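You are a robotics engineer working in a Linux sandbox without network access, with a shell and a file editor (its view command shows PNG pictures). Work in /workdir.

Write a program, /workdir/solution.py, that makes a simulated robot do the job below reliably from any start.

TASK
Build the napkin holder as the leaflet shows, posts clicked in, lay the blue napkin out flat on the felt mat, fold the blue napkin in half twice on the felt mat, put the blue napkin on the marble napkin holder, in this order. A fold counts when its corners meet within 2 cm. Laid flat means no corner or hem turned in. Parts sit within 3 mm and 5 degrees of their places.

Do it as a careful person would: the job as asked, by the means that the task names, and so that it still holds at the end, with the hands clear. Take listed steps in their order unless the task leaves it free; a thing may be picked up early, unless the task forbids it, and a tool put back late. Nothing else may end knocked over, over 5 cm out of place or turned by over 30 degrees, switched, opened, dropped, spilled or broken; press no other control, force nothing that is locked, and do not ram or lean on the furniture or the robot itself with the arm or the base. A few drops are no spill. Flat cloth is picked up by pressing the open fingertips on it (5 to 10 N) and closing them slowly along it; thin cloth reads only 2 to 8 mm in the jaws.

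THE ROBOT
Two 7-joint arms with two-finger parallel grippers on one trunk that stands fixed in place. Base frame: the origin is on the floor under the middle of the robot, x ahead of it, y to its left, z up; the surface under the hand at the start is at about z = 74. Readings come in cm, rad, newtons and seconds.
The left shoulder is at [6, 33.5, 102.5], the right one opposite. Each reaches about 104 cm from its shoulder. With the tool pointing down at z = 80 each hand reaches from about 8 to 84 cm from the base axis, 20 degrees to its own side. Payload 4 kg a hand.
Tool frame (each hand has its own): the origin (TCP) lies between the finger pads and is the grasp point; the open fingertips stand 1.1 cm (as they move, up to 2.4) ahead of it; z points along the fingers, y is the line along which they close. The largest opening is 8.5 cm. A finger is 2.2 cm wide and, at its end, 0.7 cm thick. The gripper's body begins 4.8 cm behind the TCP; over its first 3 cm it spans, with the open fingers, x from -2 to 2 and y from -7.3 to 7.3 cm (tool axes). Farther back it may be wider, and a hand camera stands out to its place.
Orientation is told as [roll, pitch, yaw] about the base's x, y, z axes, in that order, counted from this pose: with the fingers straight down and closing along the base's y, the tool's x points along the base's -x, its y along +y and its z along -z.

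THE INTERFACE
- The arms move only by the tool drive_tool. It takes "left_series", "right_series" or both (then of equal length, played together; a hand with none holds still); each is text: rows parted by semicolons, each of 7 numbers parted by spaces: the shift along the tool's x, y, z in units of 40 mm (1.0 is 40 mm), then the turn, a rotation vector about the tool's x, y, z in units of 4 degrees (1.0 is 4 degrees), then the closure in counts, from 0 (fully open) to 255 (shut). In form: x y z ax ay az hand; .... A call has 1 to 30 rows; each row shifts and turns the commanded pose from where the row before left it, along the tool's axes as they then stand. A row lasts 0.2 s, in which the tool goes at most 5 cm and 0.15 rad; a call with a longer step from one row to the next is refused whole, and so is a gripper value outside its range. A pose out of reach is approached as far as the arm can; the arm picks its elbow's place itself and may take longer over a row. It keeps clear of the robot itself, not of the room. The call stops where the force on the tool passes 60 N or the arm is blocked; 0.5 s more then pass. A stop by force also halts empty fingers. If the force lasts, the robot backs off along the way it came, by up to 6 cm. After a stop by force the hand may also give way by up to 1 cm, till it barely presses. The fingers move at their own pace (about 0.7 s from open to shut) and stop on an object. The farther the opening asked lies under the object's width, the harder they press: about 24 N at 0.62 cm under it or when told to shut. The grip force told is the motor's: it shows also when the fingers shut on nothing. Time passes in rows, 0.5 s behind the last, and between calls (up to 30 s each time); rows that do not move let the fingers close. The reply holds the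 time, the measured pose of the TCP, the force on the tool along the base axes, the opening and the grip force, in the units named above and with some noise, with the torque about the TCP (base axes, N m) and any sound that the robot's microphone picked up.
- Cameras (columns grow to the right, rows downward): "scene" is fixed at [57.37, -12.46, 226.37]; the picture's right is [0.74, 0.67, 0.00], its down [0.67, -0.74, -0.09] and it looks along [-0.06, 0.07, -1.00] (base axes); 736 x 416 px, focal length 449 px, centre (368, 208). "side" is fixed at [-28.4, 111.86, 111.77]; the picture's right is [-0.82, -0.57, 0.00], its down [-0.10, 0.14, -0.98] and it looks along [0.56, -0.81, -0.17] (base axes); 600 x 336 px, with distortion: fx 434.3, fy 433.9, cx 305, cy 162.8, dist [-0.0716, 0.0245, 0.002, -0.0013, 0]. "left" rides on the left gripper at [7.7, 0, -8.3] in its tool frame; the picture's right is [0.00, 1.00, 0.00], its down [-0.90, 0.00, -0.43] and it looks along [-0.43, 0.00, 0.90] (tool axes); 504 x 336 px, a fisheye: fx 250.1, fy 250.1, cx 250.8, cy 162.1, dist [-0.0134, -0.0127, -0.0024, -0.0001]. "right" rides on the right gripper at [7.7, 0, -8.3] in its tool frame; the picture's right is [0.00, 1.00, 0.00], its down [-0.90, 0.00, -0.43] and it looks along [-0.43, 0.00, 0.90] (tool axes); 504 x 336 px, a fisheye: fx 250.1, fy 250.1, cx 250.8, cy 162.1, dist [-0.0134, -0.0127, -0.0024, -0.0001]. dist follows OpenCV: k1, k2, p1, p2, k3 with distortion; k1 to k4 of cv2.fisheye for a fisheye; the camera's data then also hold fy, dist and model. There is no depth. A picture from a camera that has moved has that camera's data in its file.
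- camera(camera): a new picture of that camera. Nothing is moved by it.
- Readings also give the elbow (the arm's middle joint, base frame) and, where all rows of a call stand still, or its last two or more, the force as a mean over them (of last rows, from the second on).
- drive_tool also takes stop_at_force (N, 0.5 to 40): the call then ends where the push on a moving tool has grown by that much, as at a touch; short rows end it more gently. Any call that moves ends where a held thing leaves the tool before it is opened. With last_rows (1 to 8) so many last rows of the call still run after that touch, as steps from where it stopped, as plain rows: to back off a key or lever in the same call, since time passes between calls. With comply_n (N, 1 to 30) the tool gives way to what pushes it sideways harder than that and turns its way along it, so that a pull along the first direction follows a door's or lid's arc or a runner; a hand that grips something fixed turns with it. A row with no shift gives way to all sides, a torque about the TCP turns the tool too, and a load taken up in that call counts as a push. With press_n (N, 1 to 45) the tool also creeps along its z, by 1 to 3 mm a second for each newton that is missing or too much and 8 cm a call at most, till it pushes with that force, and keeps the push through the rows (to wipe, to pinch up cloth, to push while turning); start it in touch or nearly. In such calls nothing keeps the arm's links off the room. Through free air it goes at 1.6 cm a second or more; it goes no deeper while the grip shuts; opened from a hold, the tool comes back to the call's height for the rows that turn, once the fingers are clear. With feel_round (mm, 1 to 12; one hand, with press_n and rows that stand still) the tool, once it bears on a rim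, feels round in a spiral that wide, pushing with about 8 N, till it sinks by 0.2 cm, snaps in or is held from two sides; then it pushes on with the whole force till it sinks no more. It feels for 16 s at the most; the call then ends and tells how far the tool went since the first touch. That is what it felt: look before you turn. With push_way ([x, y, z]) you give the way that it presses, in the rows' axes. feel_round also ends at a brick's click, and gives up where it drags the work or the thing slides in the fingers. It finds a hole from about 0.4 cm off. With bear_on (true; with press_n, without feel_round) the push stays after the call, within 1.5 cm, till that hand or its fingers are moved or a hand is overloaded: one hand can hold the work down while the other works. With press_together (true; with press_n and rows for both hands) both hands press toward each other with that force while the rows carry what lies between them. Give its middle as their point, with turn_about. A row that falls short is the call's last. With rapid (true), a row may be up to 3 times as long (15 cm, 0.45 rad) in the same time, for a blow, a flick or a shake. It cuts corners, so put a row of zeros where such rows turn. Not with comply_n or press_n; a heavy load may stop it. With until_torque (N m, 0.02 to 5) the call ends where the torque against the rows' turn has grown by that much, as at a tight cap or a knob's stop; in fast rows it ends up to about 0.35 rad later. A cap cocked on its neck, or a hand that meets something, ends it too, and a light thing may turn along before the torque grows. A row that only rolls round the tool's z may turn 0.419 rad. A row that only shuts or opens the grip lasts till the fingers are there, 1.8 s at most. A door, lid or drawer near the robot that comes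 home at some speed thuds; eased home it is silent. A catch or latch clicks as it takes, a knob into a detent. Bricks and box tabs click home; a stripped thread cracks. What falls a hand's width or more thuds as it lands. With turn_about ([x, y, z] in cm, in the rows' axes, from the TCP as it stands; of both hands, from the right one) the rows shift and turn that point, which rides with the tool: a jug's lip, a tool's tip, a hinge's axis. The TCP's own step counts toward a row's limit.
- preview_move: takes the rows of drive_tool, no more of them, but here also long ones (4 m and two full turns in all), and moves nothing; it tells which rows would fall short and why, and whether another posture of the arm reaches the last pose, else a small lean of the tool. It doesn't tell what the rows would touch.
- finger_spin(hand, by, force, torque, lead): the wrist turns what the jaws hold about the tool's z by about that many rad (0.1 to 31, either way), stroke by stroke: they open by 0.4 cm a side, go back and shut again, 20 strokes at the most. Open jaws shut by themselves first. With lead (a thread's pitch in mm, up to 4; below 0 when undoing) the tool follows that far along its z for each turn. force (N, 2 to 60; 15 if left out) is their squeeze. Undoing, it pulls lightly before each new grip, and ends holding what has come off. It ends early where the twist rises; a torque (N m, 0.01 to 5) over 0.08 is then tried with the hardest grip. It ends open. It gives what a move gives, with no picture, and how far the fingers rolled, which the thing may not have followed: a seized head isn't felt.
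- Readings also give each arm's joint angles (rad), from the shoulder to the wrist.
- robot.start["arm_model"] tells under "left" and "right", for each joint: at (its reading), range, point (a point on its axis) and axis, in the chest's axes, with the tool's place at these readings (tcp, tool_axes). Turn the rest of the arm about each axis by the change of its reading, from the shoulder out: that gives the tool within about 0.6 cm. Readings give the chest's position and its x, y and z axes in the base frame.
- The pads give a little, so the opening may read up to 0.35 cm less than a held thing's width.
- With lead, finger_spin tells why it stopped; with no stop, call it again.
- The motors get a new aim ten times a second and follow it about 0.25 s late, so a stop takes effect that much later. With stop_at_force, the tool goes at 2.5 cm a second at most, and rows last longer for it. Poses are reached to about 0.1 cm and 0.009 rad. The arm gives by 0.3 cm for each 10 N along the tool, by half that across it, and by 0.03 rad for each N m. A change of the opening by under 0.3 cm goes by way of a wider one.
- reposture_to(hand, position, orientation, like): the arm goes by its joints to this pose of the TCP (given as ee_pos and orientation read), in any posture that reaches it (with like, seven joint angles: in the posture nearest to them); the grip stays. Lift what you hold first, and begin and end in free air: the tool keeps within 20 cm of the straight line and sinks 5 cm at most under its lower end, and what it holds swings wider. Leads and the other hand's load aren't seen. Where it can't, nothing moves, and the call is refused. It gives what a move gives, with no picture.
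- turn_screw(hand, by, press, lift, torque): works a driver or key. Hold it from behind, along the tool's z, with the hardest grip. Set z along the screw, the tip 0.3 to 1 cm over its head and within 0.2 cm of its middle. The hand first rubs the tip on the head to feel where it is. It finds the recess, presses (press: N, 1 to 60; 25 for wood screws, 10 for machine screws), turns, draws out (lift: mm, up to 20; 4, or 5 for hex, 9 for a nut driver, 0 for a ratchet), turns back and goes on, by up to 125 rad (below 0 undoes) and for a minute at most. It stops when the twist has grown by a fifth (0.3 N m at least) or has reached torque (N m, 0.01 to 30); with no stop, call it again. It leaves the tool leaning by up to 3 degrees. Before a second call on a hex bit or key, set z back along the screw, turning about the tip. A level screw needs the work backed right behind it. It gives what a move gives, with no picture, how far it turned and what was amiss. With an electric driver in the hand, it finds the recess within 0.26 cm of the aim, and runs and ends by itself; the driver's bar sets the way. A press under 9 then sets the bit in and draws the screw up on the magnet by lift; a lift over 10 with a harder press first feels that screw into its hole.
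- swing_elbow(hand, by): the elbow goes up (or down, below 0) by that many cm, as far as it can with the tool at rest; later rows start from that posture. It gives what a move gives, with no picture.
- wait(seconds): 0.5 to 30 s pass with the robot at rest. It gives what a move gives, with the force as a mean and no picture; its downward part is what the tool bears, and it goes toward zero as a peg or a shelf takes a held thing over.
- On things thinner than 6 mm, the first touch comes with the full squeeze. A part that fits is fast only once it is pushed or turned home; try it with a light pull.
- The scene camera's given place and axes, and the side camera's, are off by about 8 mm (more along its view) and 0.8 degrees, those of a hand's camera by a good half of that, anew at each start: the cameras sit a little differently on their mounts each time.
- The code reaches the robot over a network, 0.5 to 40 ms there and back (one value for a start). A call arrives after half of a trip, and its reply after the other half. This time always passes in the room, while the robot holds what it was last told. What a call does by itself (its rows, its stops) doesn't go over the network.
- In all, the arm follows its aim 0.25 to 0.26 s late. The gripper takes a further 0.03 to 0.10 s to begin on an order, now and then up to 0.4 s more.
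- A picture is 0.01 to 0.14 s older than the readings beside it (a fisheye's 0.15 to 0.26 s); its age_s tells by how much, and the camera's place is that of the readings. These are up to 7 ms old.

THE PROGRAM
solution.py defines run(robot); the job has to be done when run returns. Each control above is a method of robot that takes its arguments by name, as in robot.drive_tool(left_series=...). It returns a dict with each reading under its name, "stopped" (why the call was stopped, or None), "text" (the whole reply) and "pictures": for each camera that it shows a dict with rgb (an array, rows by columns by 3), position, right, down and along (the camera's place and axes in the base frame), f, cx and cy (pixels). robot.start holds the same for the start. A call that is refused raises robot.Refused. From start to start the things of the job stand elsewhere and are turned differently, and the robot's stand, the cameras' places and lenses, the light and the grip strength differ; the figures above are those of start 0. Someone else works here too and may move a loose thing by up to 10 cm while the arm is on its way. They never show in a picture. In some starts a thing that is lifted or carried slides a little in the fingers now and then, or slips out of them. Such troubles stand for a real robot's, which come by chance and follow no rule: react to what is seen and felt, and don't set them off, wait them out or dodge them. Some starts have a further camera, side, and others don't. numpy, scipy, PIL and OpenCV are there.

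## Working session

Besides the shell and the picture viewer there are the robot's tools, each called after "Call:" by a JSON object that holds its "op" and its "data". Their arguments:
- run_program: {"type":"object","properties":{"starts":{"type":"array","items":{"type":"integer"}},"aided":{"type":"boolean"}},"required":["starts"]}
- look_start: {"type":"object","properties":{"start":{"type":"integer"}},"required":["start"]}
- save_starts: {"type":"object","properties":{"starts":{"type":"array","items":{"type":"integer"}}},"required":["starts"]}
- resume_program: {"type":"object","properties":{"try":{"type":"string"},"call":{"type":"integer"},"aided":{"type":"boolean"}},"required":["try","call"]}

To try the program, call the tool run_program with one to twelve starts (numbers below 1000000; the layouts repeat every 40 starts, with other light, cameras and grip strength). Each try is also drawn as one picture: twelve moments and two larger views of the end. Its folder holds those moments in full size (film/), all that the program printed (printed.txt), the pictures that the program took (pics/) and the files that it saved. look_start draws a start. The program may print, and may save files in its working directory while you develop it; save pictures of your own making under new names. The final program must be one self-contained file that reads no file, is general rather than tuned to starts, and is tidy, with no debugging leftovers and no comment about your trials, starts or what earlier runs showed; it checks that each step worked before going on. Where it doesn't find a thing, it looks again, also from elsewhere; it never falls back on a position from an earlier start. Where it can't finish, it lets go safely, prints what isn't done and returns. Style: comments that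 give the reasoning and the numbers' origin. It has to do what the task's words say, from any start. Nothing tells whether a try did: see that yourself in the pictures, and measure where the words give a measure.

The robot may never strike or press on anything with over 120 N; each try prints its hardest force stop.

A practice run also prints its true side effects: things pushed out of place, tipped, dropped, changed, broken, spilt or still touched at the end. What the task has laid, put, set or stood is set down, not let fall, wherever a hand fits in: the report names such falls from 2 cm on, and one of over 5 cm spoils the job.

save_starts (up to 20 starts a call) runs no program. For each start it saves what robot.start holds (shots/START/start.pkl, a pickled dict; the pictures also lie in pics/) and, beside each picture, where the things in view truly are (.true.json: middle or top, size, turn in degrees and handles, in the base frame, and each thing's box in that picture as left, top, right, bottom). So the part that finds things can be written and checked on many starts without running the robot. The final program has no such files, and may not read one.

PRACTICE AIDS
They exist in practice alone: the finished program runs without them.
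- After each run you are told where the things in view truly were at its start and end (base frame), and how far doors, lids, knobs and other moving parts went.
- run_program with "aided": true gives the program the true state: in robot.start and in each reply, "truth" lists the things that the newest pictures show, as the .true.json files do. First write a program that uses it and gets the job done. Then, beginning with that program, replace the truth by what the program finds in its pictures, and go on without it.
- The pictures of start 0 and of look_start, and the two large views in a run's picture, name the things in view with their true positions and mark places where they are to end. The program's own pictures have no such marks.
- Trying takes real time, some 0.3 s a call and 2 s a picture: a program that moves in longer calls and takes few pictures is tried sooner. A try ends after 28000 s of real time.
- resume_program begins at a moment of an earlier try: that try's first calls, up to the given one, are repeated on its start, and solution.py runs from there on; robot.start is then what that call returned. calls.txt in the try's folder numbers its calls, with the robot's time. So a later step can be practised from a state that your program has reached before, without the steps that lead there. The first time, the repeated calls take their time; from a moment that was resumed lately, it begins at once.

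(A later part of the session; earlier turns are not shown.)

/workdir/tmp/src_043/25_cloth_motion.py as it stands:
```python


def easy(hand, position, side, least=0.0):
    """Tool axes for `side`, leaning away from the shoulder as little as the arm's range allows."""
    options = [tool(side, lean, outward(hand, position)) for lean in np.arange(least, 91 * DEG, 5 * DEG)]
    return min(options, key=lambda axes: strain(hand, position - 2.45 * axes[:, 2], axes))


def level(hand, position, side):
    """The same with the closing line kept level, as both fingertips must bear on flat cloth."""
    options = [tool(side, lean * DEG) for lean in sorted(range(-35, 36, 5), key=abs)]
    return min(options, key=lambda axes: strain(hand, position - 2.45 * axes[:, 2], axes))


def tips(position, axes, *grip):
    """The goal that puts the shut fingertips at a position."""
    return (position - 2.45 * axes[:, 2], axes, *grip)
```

```bash
cd /workdir && sed -n 56,304p src/50_holder.py
```

```text
    # Posts

    def two_views(self, point, z):
        bench = self.bench
        bench.rise(HAND, 90)
        return [bench.look_at(HAND, point + at(bench.holder.left * y, 0), z, bench.holder.yaw, 10 * DEG, 0)
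                for y in (6, -1)]

    def take_from_block(self):
        """Take the leftmost post out of the block."""
        holder = self.bench.holder
        for ahead, left, z in ((19, 0, 95), (17, 8, 102)):
            block = at(holder.place(ahead, left), 81)
            posts = [xy for xy in find_standing_posts(self.two_views(block, z), block[:2], 22, POST_IN_BLOCK_Z)
                     if np.abs(holder.local(xy)).max() > MARBLE_HALF + 1]
            note('POSTS', np.array(posts), truth('brass post'))  # DEV
            for xy in sorted(posts, key=lambda xy: -holder.local(xy)[1]):
                held = self.take_standing(xy, POST_IN_BLOCK_Z, 125 * DEG)
                if held:
                    return held
        self.stray = True
        return None

    def take_standing(self, xy, z, side):
        """Lift a post that stands with its middle at the height z. Returns how it lies in the hand."""
        bench, arms = self.bench, self.arms
        axes = tool(bench.holder.yaw + side, POST_LEAN)
        arms.go(HAND, at(xy, 90), axes, grip_for(3.0))
        arms.go(HAND, at(xy, z + 7.2))
        close = find_standing_posts([bench.look(HAND)], xy, 2.0, z)
        note('CLOSE', np.array(close), truth('brass post', near=xy))  # DEV
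        if close:
            arms.settle(HAND, at(close[0], z + 6.7), axes)
            if arms.shift(HAND, -UP * 6.25, speed=8):
                middle = axes.T @ (at(close[0], z) - arms.position(HAND))
                arms.go(HAND, grip=255, rest=1)
                if self.holds(0.9) and arms.go(HAND, at(close[0], 81.8), speed=2.5, stop_at_force=12):
                    return middle * (1, 0, 1), axes.T @ UP
        self.release()
        return None

    def take_stray(self, side):
        """Search the table for a post that has slipped out of the hand, and take it up."""
        bench, holder = self.bench, self.bench.holder
        for ahead, left in ((0, 0), (-9, -4), (14, 0), (-4, 22), (10, 28)):
            place = holder.place(ahead, left)
            views = self.two_views(at(place, MARBLE_Z), 100)
            lying = [(score, post, z) for z in (MARBLE_Z, TABLE_Z, MAT_Z)
                     for score, post in find_lying_posts(views, place, 24, z) if bench.floor(post.middle) == z]
            note('LYING', [(round(s, 2), p.middle.round(1).tolist(), round(p.yaw / DEG), z) for s, p, z in lying], truth('brass post'))  # DEV
            if lying:
                return self.take_lying(*max(lying, key=lambda found: found[0])[1:])
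            for z in (MARBLE_Z, TABLE_Z):
                for xy in find_standing_posts(views, place, 24, z + POST_HALF):
                    known = any(norm(holder.local(xy) - np.array(corner) * SOCKET_OFF) < 2 for corner in self.seated)
                    if bench.floor(xy) == z and not known and (z == MARBLE_Z or holder.local(xy)[0] < MARBLE_HALF):
                        return self.take_standing(xy, z + POST_HALF, side), POST_LEAN
        self.stray = False
        return None, 0.0

    def take_lying(self, post, floor):
        """Lay a post on the marble with its head to the left, and take it again with the hand leaning by
        45 degrees. Half a turn of the wrist then stands it upright."""
        bench, arms, holder = self.bench, self.arms, self.bench.holder
        for lean in (0.0, 45 * DEG):
            sides = [post.yaw + math.pi] if lean else [post.yaw, post.yaw + math.pi]
            side = min(sides, key=lambda side: strain(HAND, at(post.middle, 78), tool(side)) + abs(wrap(side - 1)))
            view = bench.look_at(HAND, at(post.middle, floor), 87, side, lean * 0.7, grip_for(3.0))
            close = find_lying_posts([view], post.middle, 3.0, floor)
            note('CLOSE', [(round(s, 2), p.middle.round(2).tolist(), round(p.yaw / DEG)) for s, p in close], truth('brass post', near=post.middle), truth('brass post', 'yaw'))  # DEV
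            if not close:
                return None, 0.0
            post = max(close, key=lambda found: found[0])[1]
            if lean and abs(wrap(post.yaw + math.pi - side)) > 1:
                return None, 0.0
            axes = tool(side + wrap(post.yaw - side, math.pi), lean)
            landed = self.touch_down(at(post.place(1.0 if lean else 0, 0), 0) - 2.4 * axes[:, 2], axes, floor)
            held = axes.T @ (at(post.middle, floor + 0.7) - arms.position(HAND)) * (1, 0, 1), axes.T @ at(post.ahead, 0)
            if landed:
                arms.go(HAND, grip=255, rest=1)
            if not (landed and self.holds(0.9)):
                self.release()
                return None, 0.0
            bench.rise(HAND, 82 if floor == MARBLE_Z else 87)
            if not lean:
                axes = turn(UP * wrap(holder.yaw + math.pi / 2 - post.yaw)) @ axes
                post, floor = Frame(holder.middle, holder.yaw + math.pi / 2), MARBLE_Z
                arms.go(HAND, at(post.middle, arms.aim[HAND][0][2]), speed=12)
                self.set_down(at(post.middle, 80), axes)
        arms.go(HAND, at(holder.middle, 86), speed=10)
        arms.go(HAND, axes=tool(holder.yaw + math.pi / 2, -45 * DEG))
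        return held, -45 * DEG

    def set_post(self, corner, side):
        """Fetch a post and click it into the socket at this corner."""
        bench, arms = self.bench, self.arms
        held, lean = self.take_stray(side) if self.stray else (self.take_from_block(), POST_LEAN)
        if held is None:
            return False
        self.stray = True  # until it is in its socket
        if lean != POST_LEAN:
            side = math.pi / 2
        ahead, left = bench.holder.local(arms.position(HAND))
        if ahead > MARBLE_HALF:  # pass between the far sockets
            arms.go(HAND, at(bench.holder.place(SOCKET_OFF, np.clip(left, -5, 5)), 81.8), speed=15)
        for height in (1.6, 4.0, 4.0):
            holder = bench.holder
            axes = tool(holder.yaw + side, lean)
            # The look is taken over the marble, beside the socket, where a post that slips falls least far.
            foot = held[0] - held[1] * POST_HALF
            beside = holder.place(*corner * (SOCKET_OFF - np.array([3.4, 0.8])))
            arms.go(HAND, at(beside, SOCKET_Z + height) - axes @ foot, axes, speed=15)
            view = bench.look(HAND)
            if not self.holds(0.9):
                self.release()
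                return False
            held = find_in_hand(view, post_shape, *held, np.arange(-4.4, 1.3, 0.4)) or held
            note('HELD', arms.position(HAND) + arms.pose(HAND)[1] @ held[0], arms.pose(HAND)[1] @ held[1], truth('brass post', near=arms.position(HAND)))  # DEV
            socket = find_socket(view, holder.place(*corner * SOCKET_OFF), 2.0)
            note('SOCKET', socket, holder.place(*corner * SOCKET_OFF))  # DEV
            if socket is None:
                if height > 2:
                    bench.find_base()
                continue
            axes = turn(np.cross(axes @ held[1], UP)) @ axes
            clicked = self.insert(socket, axes, held[0] - held[1] * POST_HALF)
            note('INSERT', clicked, truth('brass post', near=socket))  # DEV
            if clicked:
                self.release()
                self.seated.append(corner)
                self.stray = False
                return True
            arms.shift(HAND, UP * 2.8, speed=5)
        self.set_down(at(bench.holder.middle, MARBLE_Z + 2.5) - axes @ (held[0] - held[1] * POST_HALF), axes)
        return False

    def insert(self, socket, axes, foot):
        """Push the held post's foot into the socket. True if it then withstands a light pull."""
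        arms = self.arms
        down = [float(v) for v in axes.T @ -UP]

        def depth():
            return SOCKET_Z - (arms.position(HAND) + axes @ foot)[2]

        arms.go(HAND, at(socket, SOCKET_Z + 1.6) - axes @ foot, axes, speed=10)
        arms.settle(HAND, at(socket, SOCKET_Z + 0.8) - axes @ foot, axes)
        arms.shift(HAND, -UP * 2.6, speed=2, stop_at_force=6)
        snapped = arms.heard("snap")
        note('depth', depth(), snapped)  # DEV
        if not snapped and depth() < 0.55:  # the pin is 1.05 cm long: it stands on the rim
            arms.go(HAND, rest=2, press_n=12, feel_round=4, push_way=down)
            snapped = arms.heard("snap")
            note('felt', depth(), snapped)  # DEV
        if not snapped and self.holds(0.9):
            arms.shift(HAND, -UP * 1.2, speed=1.5, stop_at_force=15)
            note('pushed', depth(), arms.heard("snap"))  # DEV
        arms.go(HAND, arms.position(HAND) + UP * 0.05)
        return self.holds(0.9) and not arms.shift(HAND, UP * 0.7, speed=0.7, stop_at_force=3) and self.holds(0.9)

    # Rails

    def seated_post(self, corner):
        """Where the head of the post at this corner stands, seen from close by."""
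        bench = self.bench
        for z in (90, 94):
            xy = bench.holder.place(*np.array(corner) * SOCKET_OFF)
            found = find_standing_posts([bench.look_at(HAND, at(xy, 82), z, bench.holder.yaw)], xy, 2.0, POST_SEATED_Z)
            note('HEAD', np.array(found), truth('brass post', near=xy))  # DEV
            if found:
                return found[0]
            bench.find_base()
        raise Failed("a post is missing from its socket")

    def take_rail(self):
        """Pick up a loose rail. Returns how it lies in the hand, and the hand's lean."""
        bench, arms = self.bench, self.arms
        rails = []
        for frame, ahead, left in ((bench.mat, 0, -3), (bench.holder, 0, 5), (bench.mat, 8, 8), (bench.mat, -8, -10)):
            place = frame.place(ahead, left)
            view = bench.look_at(HAND, at(place, MAT_Z), 108, frame.yaw, 10 * DEG, 0)
            rails = [rail for rail in find_rails(view, place, 32, bench.floor(place) + 0.5)
                     if not self.is_seated(view, rail)]
            if rails:
                break
        note('RAILS', np.array([r.middle for r in rails]), truth('brass rail'))  # DEV
        for rail in sorted(rails, key=lambda rail: norm(rail.middle - bench.holder.middle)):
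            floor = bench.floor(rail.middle)
            side, lean = min(((wrap(rail.yaw, math.pi) + half, lean * DEG) for lean in (0, 10, 20, 30)
                              for half in (0, math.pi)),
                             key=lambda o: strain(HAND, at(rail.middle + way(o[0]) * RAIL_GRIP_OFF, 78), tool(*o)))
            arms.go(HAND, at(rail.middle + way(side) * (RAIL_GRIP_OFF - 14 * math.sin(lean)), 89), tool(side, lean),
                    grip_for(3.0))
            close = find_rails(bench.look(HAND), rail.middle, 3.0, floor + 0.5)
            note('CLOSE', np.array([r.middle for r in close]), truth('brass rail', near=rail.middle))  # DEV
            if not close:
                continue
            side += wrap(close[0].yaw - side, math.pi)
            axes = tool(side, lean)
            if self.touch_down(at(close[0].middle + way(side) * RAIL_GRIP_OFF, 0) - 2 * axes[:, 2], axes, floor):
                middle = axes.T @ (at(close[0].middle, floor + 0.5) - arms.position(HAND))
                arms.go(HAND, grip=255, rest=1)
                if self.holds(0.5):
                    return (middle * (1, 0, 1), axes.T @ at(way(side), 0)), lean
            self.release()
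            break
        return None, 0.0

    def is_seated(self, view, rail):
        """Whether what looks like a lying rail is one on the posts, seen against the table."""
        raised = view.on_plane(view.project(at(rail.middle, MAT_Z + 0.5)), RAIL_SEATED_Z)
        ahead, left = self.bench.holder.local(raised)
        return abs(ahead) < 5 and abs(abs(left) - SOCKET_OFF) < 1.2 and abs(wrap(rail.yaw - self.bench.holder.yaw, math.pi)) < 0.1

    def set_rail(self, side):
        """Fetch a rail and lay its eyes over the pins of the two posts on this side."""
        bench, arms = self.bench, self.arms
        near, far = self.seated_post((-1, side)), self.seated_post((1, side))
        held, lean = self.take_rail()
        if held is None:
            return False
        along = unit(far - near)
        axes = tool(heading(along), lean)
        beside = (near + far) / 2 - left_of(along) * side * 3.5
        arms.go(HAND, at(arms.aim[HAND][0], 85) - UP * (axes @ held[0])[2], speed=12)
        for nudge in ((0, 0), (0.25, 0), (-0.25, 0)):
            arms.go(HAND, at(beside, 85) - axes @ held[0], axes, speed=15)
            view = bench.look(HAND)
            held = self.holds(0.5) and find_in_hand(view, rail_shape, *held, np.arange(-2.4, 2.5, 0.4))
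            note('HELD', held and (arms.position(HAND) + arms.pose(HAND)[1] @ held[0]), held and held[1], truth('brass rail', near=arms.position(HAND)))  # DEV
            if not held:
                break
            again = find_standing_posts([view], far, 2.0, POST_SEATED_Z)
            note('FAR', np.array(again), far)  # DEV
            middle = (near + far) / 2 + along * nudge[0]
            arms.go(HAND, at(middle, 85) - axes @ held[0], axes, speed=10)
            arms.settle(HAND, at(middle, RAIL_SEATED_Z + 2.1) - axes @ held[0], axes)
            arms.shift(HAND, -UP * 2.8, speed=2, stop_at_force=8)
            height = (arms.position(HAND) + axes @ held[0])[2] - RAIL_SEATED_Z
            note('ON', height, truth('brass rail', near=middle))  # DEV
            if height < 0.35 and self.holds(0.5):
                self.release(92)
                return True
            arms.shift(HAND, UP * 2.5, speed=5)
        if self.holds(0.5):
            arms.go(HAND, at(bench.mat.middle, 87), speed=15)
            self.set_down(at(bench.mat.middle, 80), axes)
        self.release()
        return False
```

```bash
cd /workdir && wc -l src/* dev/* && cat src/10_head.py src/20_motion.py src/25_cloth_motion.py
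```

```text
    78 src/10_head.py
   213 src/20_motion.py
    21 src/25_cloth_motion.py
   188 src/30_vision.py
   227 src/35_parts.py
    82 src/37_outline.py
   116 src/40_work.py
   304 src/50_holder.py
   372 src/60_spread.py
   124 src/70_fold.py
     2 dev/B.sh
    15 dev/R.sh
     2 dev/b.sh
    48 dev/base0.py
   120 dev/c0.py
    46 dev/c1.py
    28 dev/c10.py
    29 dev/c11.py
    22 dev/c12.py
    36 dev/c13.py
    30 dev/c14.py
    17 dev/c15.py
    19 dev/c16.py
    24 dev/c17.py
    30 dev/c18.py
    15 dev/c19.py
    40 dev/c2.py
    24 dev/c20.py
    26 dev/c21.py
    11 dev/c22.py
    43 dev/c23.py
    20 dev/c24.py
    38 dev/c25.py
    27 dev/c26.py
    43 dev/c3.py
    30 dev/c4.py
    28 dev/c5.py
    48 dev/c6.py
    24 dev/c7.py
    30 dev/c8.py
    10 dev/c9.py
    43 dev/e1.py
    66 dev/e2.py
    47 dev/ld.py
     2 dev/lg.sh
     3 dev/m1.py
     9 dev/m2.py
     8 dev/m3.py
    41 dev/m4.py
    50 dev/mock.py
    17 dev/mont.py
     3 dev/n.sh
     9 dev/ov.py
    66 dev/spy.py
     8 dev/t2.py
    17 dev/t3.py
    25 dev/t_cal.py
    24 dev/t_parts.py
    18 dev/tp.py
     7 dev/v.sh
     6 dev/vz.sh
  3119 total
"""Build the napkin holder, lay the napkin flat, fold it twice and put it on the holder.

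Lengths are in cm and angles in rad, in the robot's base frame, unless a name says otherwise.
"""
import itertools
import math
from collections import namedtuple
from functools import cached_property

import cv2
import numpy as np
from scipy import ndimage
from scipy.optimize import least_squares, minimize
from scipy.spatial.transform import Rotation

HANDS = ("left", "right")
UP = np.array([0.0, 0.0, 1.0])
DEG = math.pi / 180

TABLE_Z = 74.0
MAT_Z = 74.5


class Failed(Exception):
    """A step cannot be finished."""


def unit(v):
    v = np.asarray(v, float)
    return v / max(np.linalg.norm(v), 1e-9)


def norm(v):
    return float(np.linalg.norm(v))


def wrap(angle, period=2 * math.pi):
    return (angle + period / 2) % period - period / 2


def heading(v):
    return math.atan2(v[1], v[0])


def way(angle):
    return np.array([math.cos(angle), math.sin(angle)])


def left_of(v):
    return np.array([-v[1], v[0]])


def at(xy, z):
    return np.array([xy[0], xy[1], z], float)


def turn(vector):
    return Rotation.from_rotvec(vector).as_matrix()


def turn_between(a, b):
    """The rotation vector, in base axes, that takes orientation a to b."""
    return Rotation.from_matrix(b @ a.T).as_rotvec()


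class Frame:
    """A place and a heading on the table."""

    def __init__(self, middle, yaw=0.0):
        self.middle, self.yaw = np.array(middle[:2], float), yaw
        self.ahead, self.left = way(yaw), left_of(way(yaw))

    def place(self, ahead, left):
        return self.middle + self.ahead * ahead + self.left * left

    def local(self, xy):
        return (np.asarray(xy)[..., :2] - self.middle) @ np.array([self.ahead, self.left]).T


# ---------------------------------------------------------------------------------------------
# Motion
# ---------------------------------------------------------------------------------------------

FINGERS_DOWN = np.diag([-1.0, 1.0, -1.0])
SHOULDER = {"left": np.array([6.0, 33.5, 102.5]), "right": np.array([6.0, -33.5, 102.5])}
UPPER_ARM, FOREARM, HAND_LENGTH = 42.1, 31.5, 31.0  # from the joint points of arm_model
ROW_SHIFT, ROW_TURN = 4.8, 0.145  # a little under what a row may do
GIVE = np.array([0.015, 0.015, 0.03])  # cm for each N along the tool's axes


def tool(side, lean=0.0, toward=None):
    """Tool axes with the fingers down and the camera on the side that has the heading `side`.

    The fingers then lean by `lean` toward the heading `toward`. By default that is the camera's
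    side, which keeps the closing line level.
    """
    axes = turn(UP * (side - math.pi)) @ FINGERS_DOWN
    return turn(-at(left_of(way(side if toward is None else toward)), 0) * lean) @ axes


def arm_shape(hand, position, axes):
    """Shoulder-to-wrist distance, wrist bend and wrist twist of the arm with its elbow up.

    The twist is 0 with the camera opposite the elbow; the last joint ends at +-175 degrees of it.
    """
    line = position - HAND_LENGTH * axes[:, 2] - SHOULDER[hand]
    stretch = norm(line)
    along = line / stretch
    span = min(stretch, UPPER_ARM + FOREARM - 0.1)
    foot = (UPPER_ARM ** 2 - FOREARM ** 2 + span ** 2) / (2 * span)
    elbow = along * foot + unit(UP - along * along[2]) * math.sqrt(max(UPPER_ARM ** 2 - foot ** 2, 0))
    forearm = axes.T @ unit(along * span - elbow)
    return stretch, math.acos(np.clip(forearm[2], -1, 1)), math.atan2(forearm[1], forearm[0])


def strain(hand, position, axes):
    """How far a pose lies outside the range in which the arm moves freely; 0 inside it."""
    stretch, bend, twist = arm_shape(hand, position, axes)
    return (max(0, stretch - 70.0) + max(0, 29.0 - stretch)
            + max(0, bend - 106 * DEG) * 20 + max(0, 20 * DEG - bend) * 20
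            + max(0, abs(twist) - 155 * DEG) * 20)


def outward(hand, position):
    return heading(np.asarray(position[:2]) - SHOULDER[hand][:2])


def grip_for(opening):
    """Closure counts for an opening in cm (measured with empty fingers)."""
    return int(round(np.interp(opening, [0.0, 0.4, 1.8, 4.52, 8.5], [255, 240, 200, 120, 0])))


class Arms:
    """Drives the hands to poses given in the base frame."""

    def __init__(self, robot):
        self.robot = robot
        self.state = robot.start
        self.aim = {hand: self.pose(hand) for hand in HANDS}
        self.grip = {hand: grip_for(self.opening(hand)) if self.opening(hand) > 1.6 else 255 for hand in HANDS}

    def pose(self, hand):
        axes = Rotation.from_euler("xyz", self.state[hand + "_orientation"]).as_matrix() @ FINGERS_DOWN
        return np.array(self.state[hand + "_ee_pos"], float), axes

    def position(self, hand):
        return self.pose(hand)[0]

    def opening(self, hand):
        return self.state[hand + "_opening"]

    def force(self, hand):
        return np.array(self.state[hand + "_ft_force"], float)

    def play(self, paths, **options):
        """Run rows through the poses {hand: [(position, axes, grip), ...]}; True if not stopped."""
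        series = {}
        for hand, path in paths.items():
            position, axes = self.aim[hand]
            series[hand] = []
            for new_position, new_axes, grip in path:
                shift = axes.T @ (new_position - position) / 4.0
                spin = axes.T @ turn_between(axes, new_axes) / (4 * DEG)
                series[hand].append(" ".join("%.4f" % v for v in (*shift, *spin)) + " %d" % grip)
                position, axes = new_position, new_axes
        count = len(next(iter(series.values())))
        for first in range(0, count, 30):
            last = min(first + 30, count)
            self.state = self.robot.drive_tool(
                **{hand + "_series": ";".join(rows[first:last]) for hand, rows in series.items()}, **options)
            for hand, path in paths.items():
                self.aim[hand], self.grip[hand] = path[last - 1][:2], path[last - 1][2]
            # The robot keeps its commanded pose from call to call, but moves it at a stop, while it
            # presses and where a row falls short. The measured pose and the arm's give then tell it.
            moved = self.state["stopped"] or "press_n" in options or "out of reach" in self.state["text"]
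            for hand in paths:
                position, axes = self.pose(hand)
                force = axes.T @ self.force(hand)
                if norm(force) > 3:
                    position = position - axes @ (force * GIVE)
                off = norm(position - self.aim[hand][0]) > 0.3 or norm(turn_between(axes, self.aim[hand][1])) > 0.02
                if moved or (off and norm(force) < 4):
                    self.aim[hand] = (position, axes)
            if self.state["stopped"]:
                return False
        return True

    def line(self, hand, start, goal):
        """A pose as a function of 0..1 on a straight way, and its length, swing and roll.

        The hand rolls the way round that keeps the last joint off its ends.
        """
        (p, a), (q, b) = start, goal
        cross = np.cross(a[:, 2], b[:, 2])
        swing = unit(cross) * math.atan2(norm(cross), a[:, 2] @ b[:, 2])
        rest = (turn(swing) @ a).T @ b
        roll = math.atan2(rest[1, 0], rest[0, 0])

        def pose(s, roll):
            return p + (q - p) * s, turn(swing * s) @ a @ turn(UP * roll * s)

        def wound(roll):
            twist = np.unwrap([arm_shape(hand, *pose(s, roll))[2] for s in np.linspace(0, 1, 17)])
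            if start is self.aim[hand]:
                joint = self.state[hand + "_joint angles"][6] * (1 if hand == "right" else -1)
                twist += 2 * math.pi * round((joint - twist[0]) / (2 * math.pi))
            return max(abs(twist[-1]), 175 * DEG) + 0.01 * abs(roll)

        if abs(roll) > 0.1:
            roll = min(roll, roll - math.copysign(2 * math.pi, roll), key=wound)
        return (lambda s: pose(s, roll)), norm(q - p), norm(swing), abs(roll)

    def move(self, goals, speed=20.0, rest=0, **options):
        """Move straight to {hand: (position, axes[, grip])}; a list of such goals is a way through them.

        None keeps a value. The speed is in cm/s; `rest` rows that stand still are added.
        """
        goals = goals if isinstance(goals, list) else [goals]
        paths = {hand: [] for hand in goals[0]}
        poses = {hand: self.aim[hand] for hand in paths}
        grips = {hand: self.grip[hand] for hand in paths}
        for goal in goals:
            lines, count = {}, 1
            for hand, (position, axes, *grip) in goal.items():
                end = (poses[hand][0] if position is None else np.array(position, float),
                       poses[hand][1] if axes is None else axes)
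                lines[hand], length, swing, roll = self.line(hand, poses[hand], end)
                rows = max(length / min(speed * 0.2, ROW_SHIFT), math.hypot(swing, roll) / ROW_TURN)
                count = max(count, math.ceil(rows - 1e-6))
                poses[hand], grips[hand] = end, grip[0] if grip else grips[hand]
            for hand, pose in lines.items():
                paths[hand] += [(*pose(k / count), grips[hand]) for k in range(1, count + 1)]
        return self.play({hand: path + path[-1:] * rest for hand, path in paths.items()}, **options)

    def go(self, hand, position=None, axes=None, grip=None, **options):
        return self.move({hand: (position, axes) if grip is None else (position, axes, grip)}, **options)

    def shift(self, hand, by, **options):
        return self.go(hand, self.aim[hand][0] + by, **options)

    def settle(self, hand, position, axes, speed=10.0):
        """Go to a pose and take out most of the 1 mm and half degree that the joints' play leaves."""
        if not self.go(hand, position, axes, speed=speed):
            return False
        for _ in range(3):
            now, now_axes = self.pose(hand)
            error, twist = position - now, turn_between(now_axes, axes)
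            if norm(error[:2]) < 0.07 and abs(error[2]) < 0.15 and norm(twist) < 0.005:
                break
            aim, aim_axes = self.aim[hand]
            self.go(hand, aim + 0.6 * error, turn(0.6 * twist) @ aim_axes)
        return True

    def tool_pose(self, hand, angles):
        """Forward kinematics from the arm model in the start readings."""
        model = self.robot.start["arm_model"][hand]
        position, axes = np.array(model["tcp"], float), np.array(model["tool_axes"], float).T
        for k in reversed(range(7)):
            swing, point = turn(unit(model["axis"][k]) * (angles[k] - model["at"][k])), np.array(model["point"][k])
            position, axes = point + swing @ (position - point), swing @ axes
        return position + self.state["chest position"], axes

    def straighten(self, hand, swivel, within=0.15):
        """Set the arm's third joint, which swings the elbow, while the tool stays where it is.

        Rows leave that joint nearly as it is, so the posture then holds for the moves that follow.
        """
        angles = np.array(self.state[hand + "_joint angles"], float)
        if abs(angles[2] - swivel) < within:
            return
        position, axes = self.pose(hand)

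        def miss(q, third):
            p, a = self.tool_pose(hand, q)
            return np.r_[p - position, 30 * turn_between(a, axes), 30 * (q[2] - third)]

        for third in np.linspace(angles[2], swivel, 5)[1:]:
            angles = least_squares(miss, angles, args=(third,)).x
        try:
            self.state = self.robot.reposture_to(
                hand=hand, position=self.state[hand + "_ee_pos"], orientation=self.state[hand + "_orientation"],
                like=[float(wrap(q)) for q in angles])
        except self.robot.Refused:
            self.state = self.robot.swing_elbow(hand=hand, by=20)
        self.aim[hand] = self.pose(hand)

    def heard(self, sound):
        return any(line.startswith("heard") and sound in line for line in self.state["text"].split("\n"))

    def wait(self, seconds):
        self.state = self.robot.wait(seconds=seconds)

def tilt(axes, toward, angle):
    """The same tool with its fingers leaning by a further angle toward a level direction."""
    return turn(-at(left_of(toward), 0) * angle) @ axes


def easy(hand, position, side):
    """Tool axes for `side`, leaning from or toward the shoulder as little as the arm's range allows."""
    options = [tool(side, lean * DEG, outward(hand, position)) for lean in sorted(range(-30, 91, 5), key=abs)]
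    return min(options, key=lambda axes: strain(hand, *tips(position, axes)))


def level(hand, position, side):
    """The same with the closing line kept level, as both fingertips must bear on flat cloth."""
    options = [tool(side, lean * DEG) for lean in sorted(range(-35, 36, 5), key=abs)]
    return min(options, key=lambda axes: strain(hand, *tips(position, axes)))


def tips(position, axes, *grip):
    """The goal that puts the shut fingertips at a position."""
    return (position - 2.45 * axes[:, 2], axes, *grip)
```

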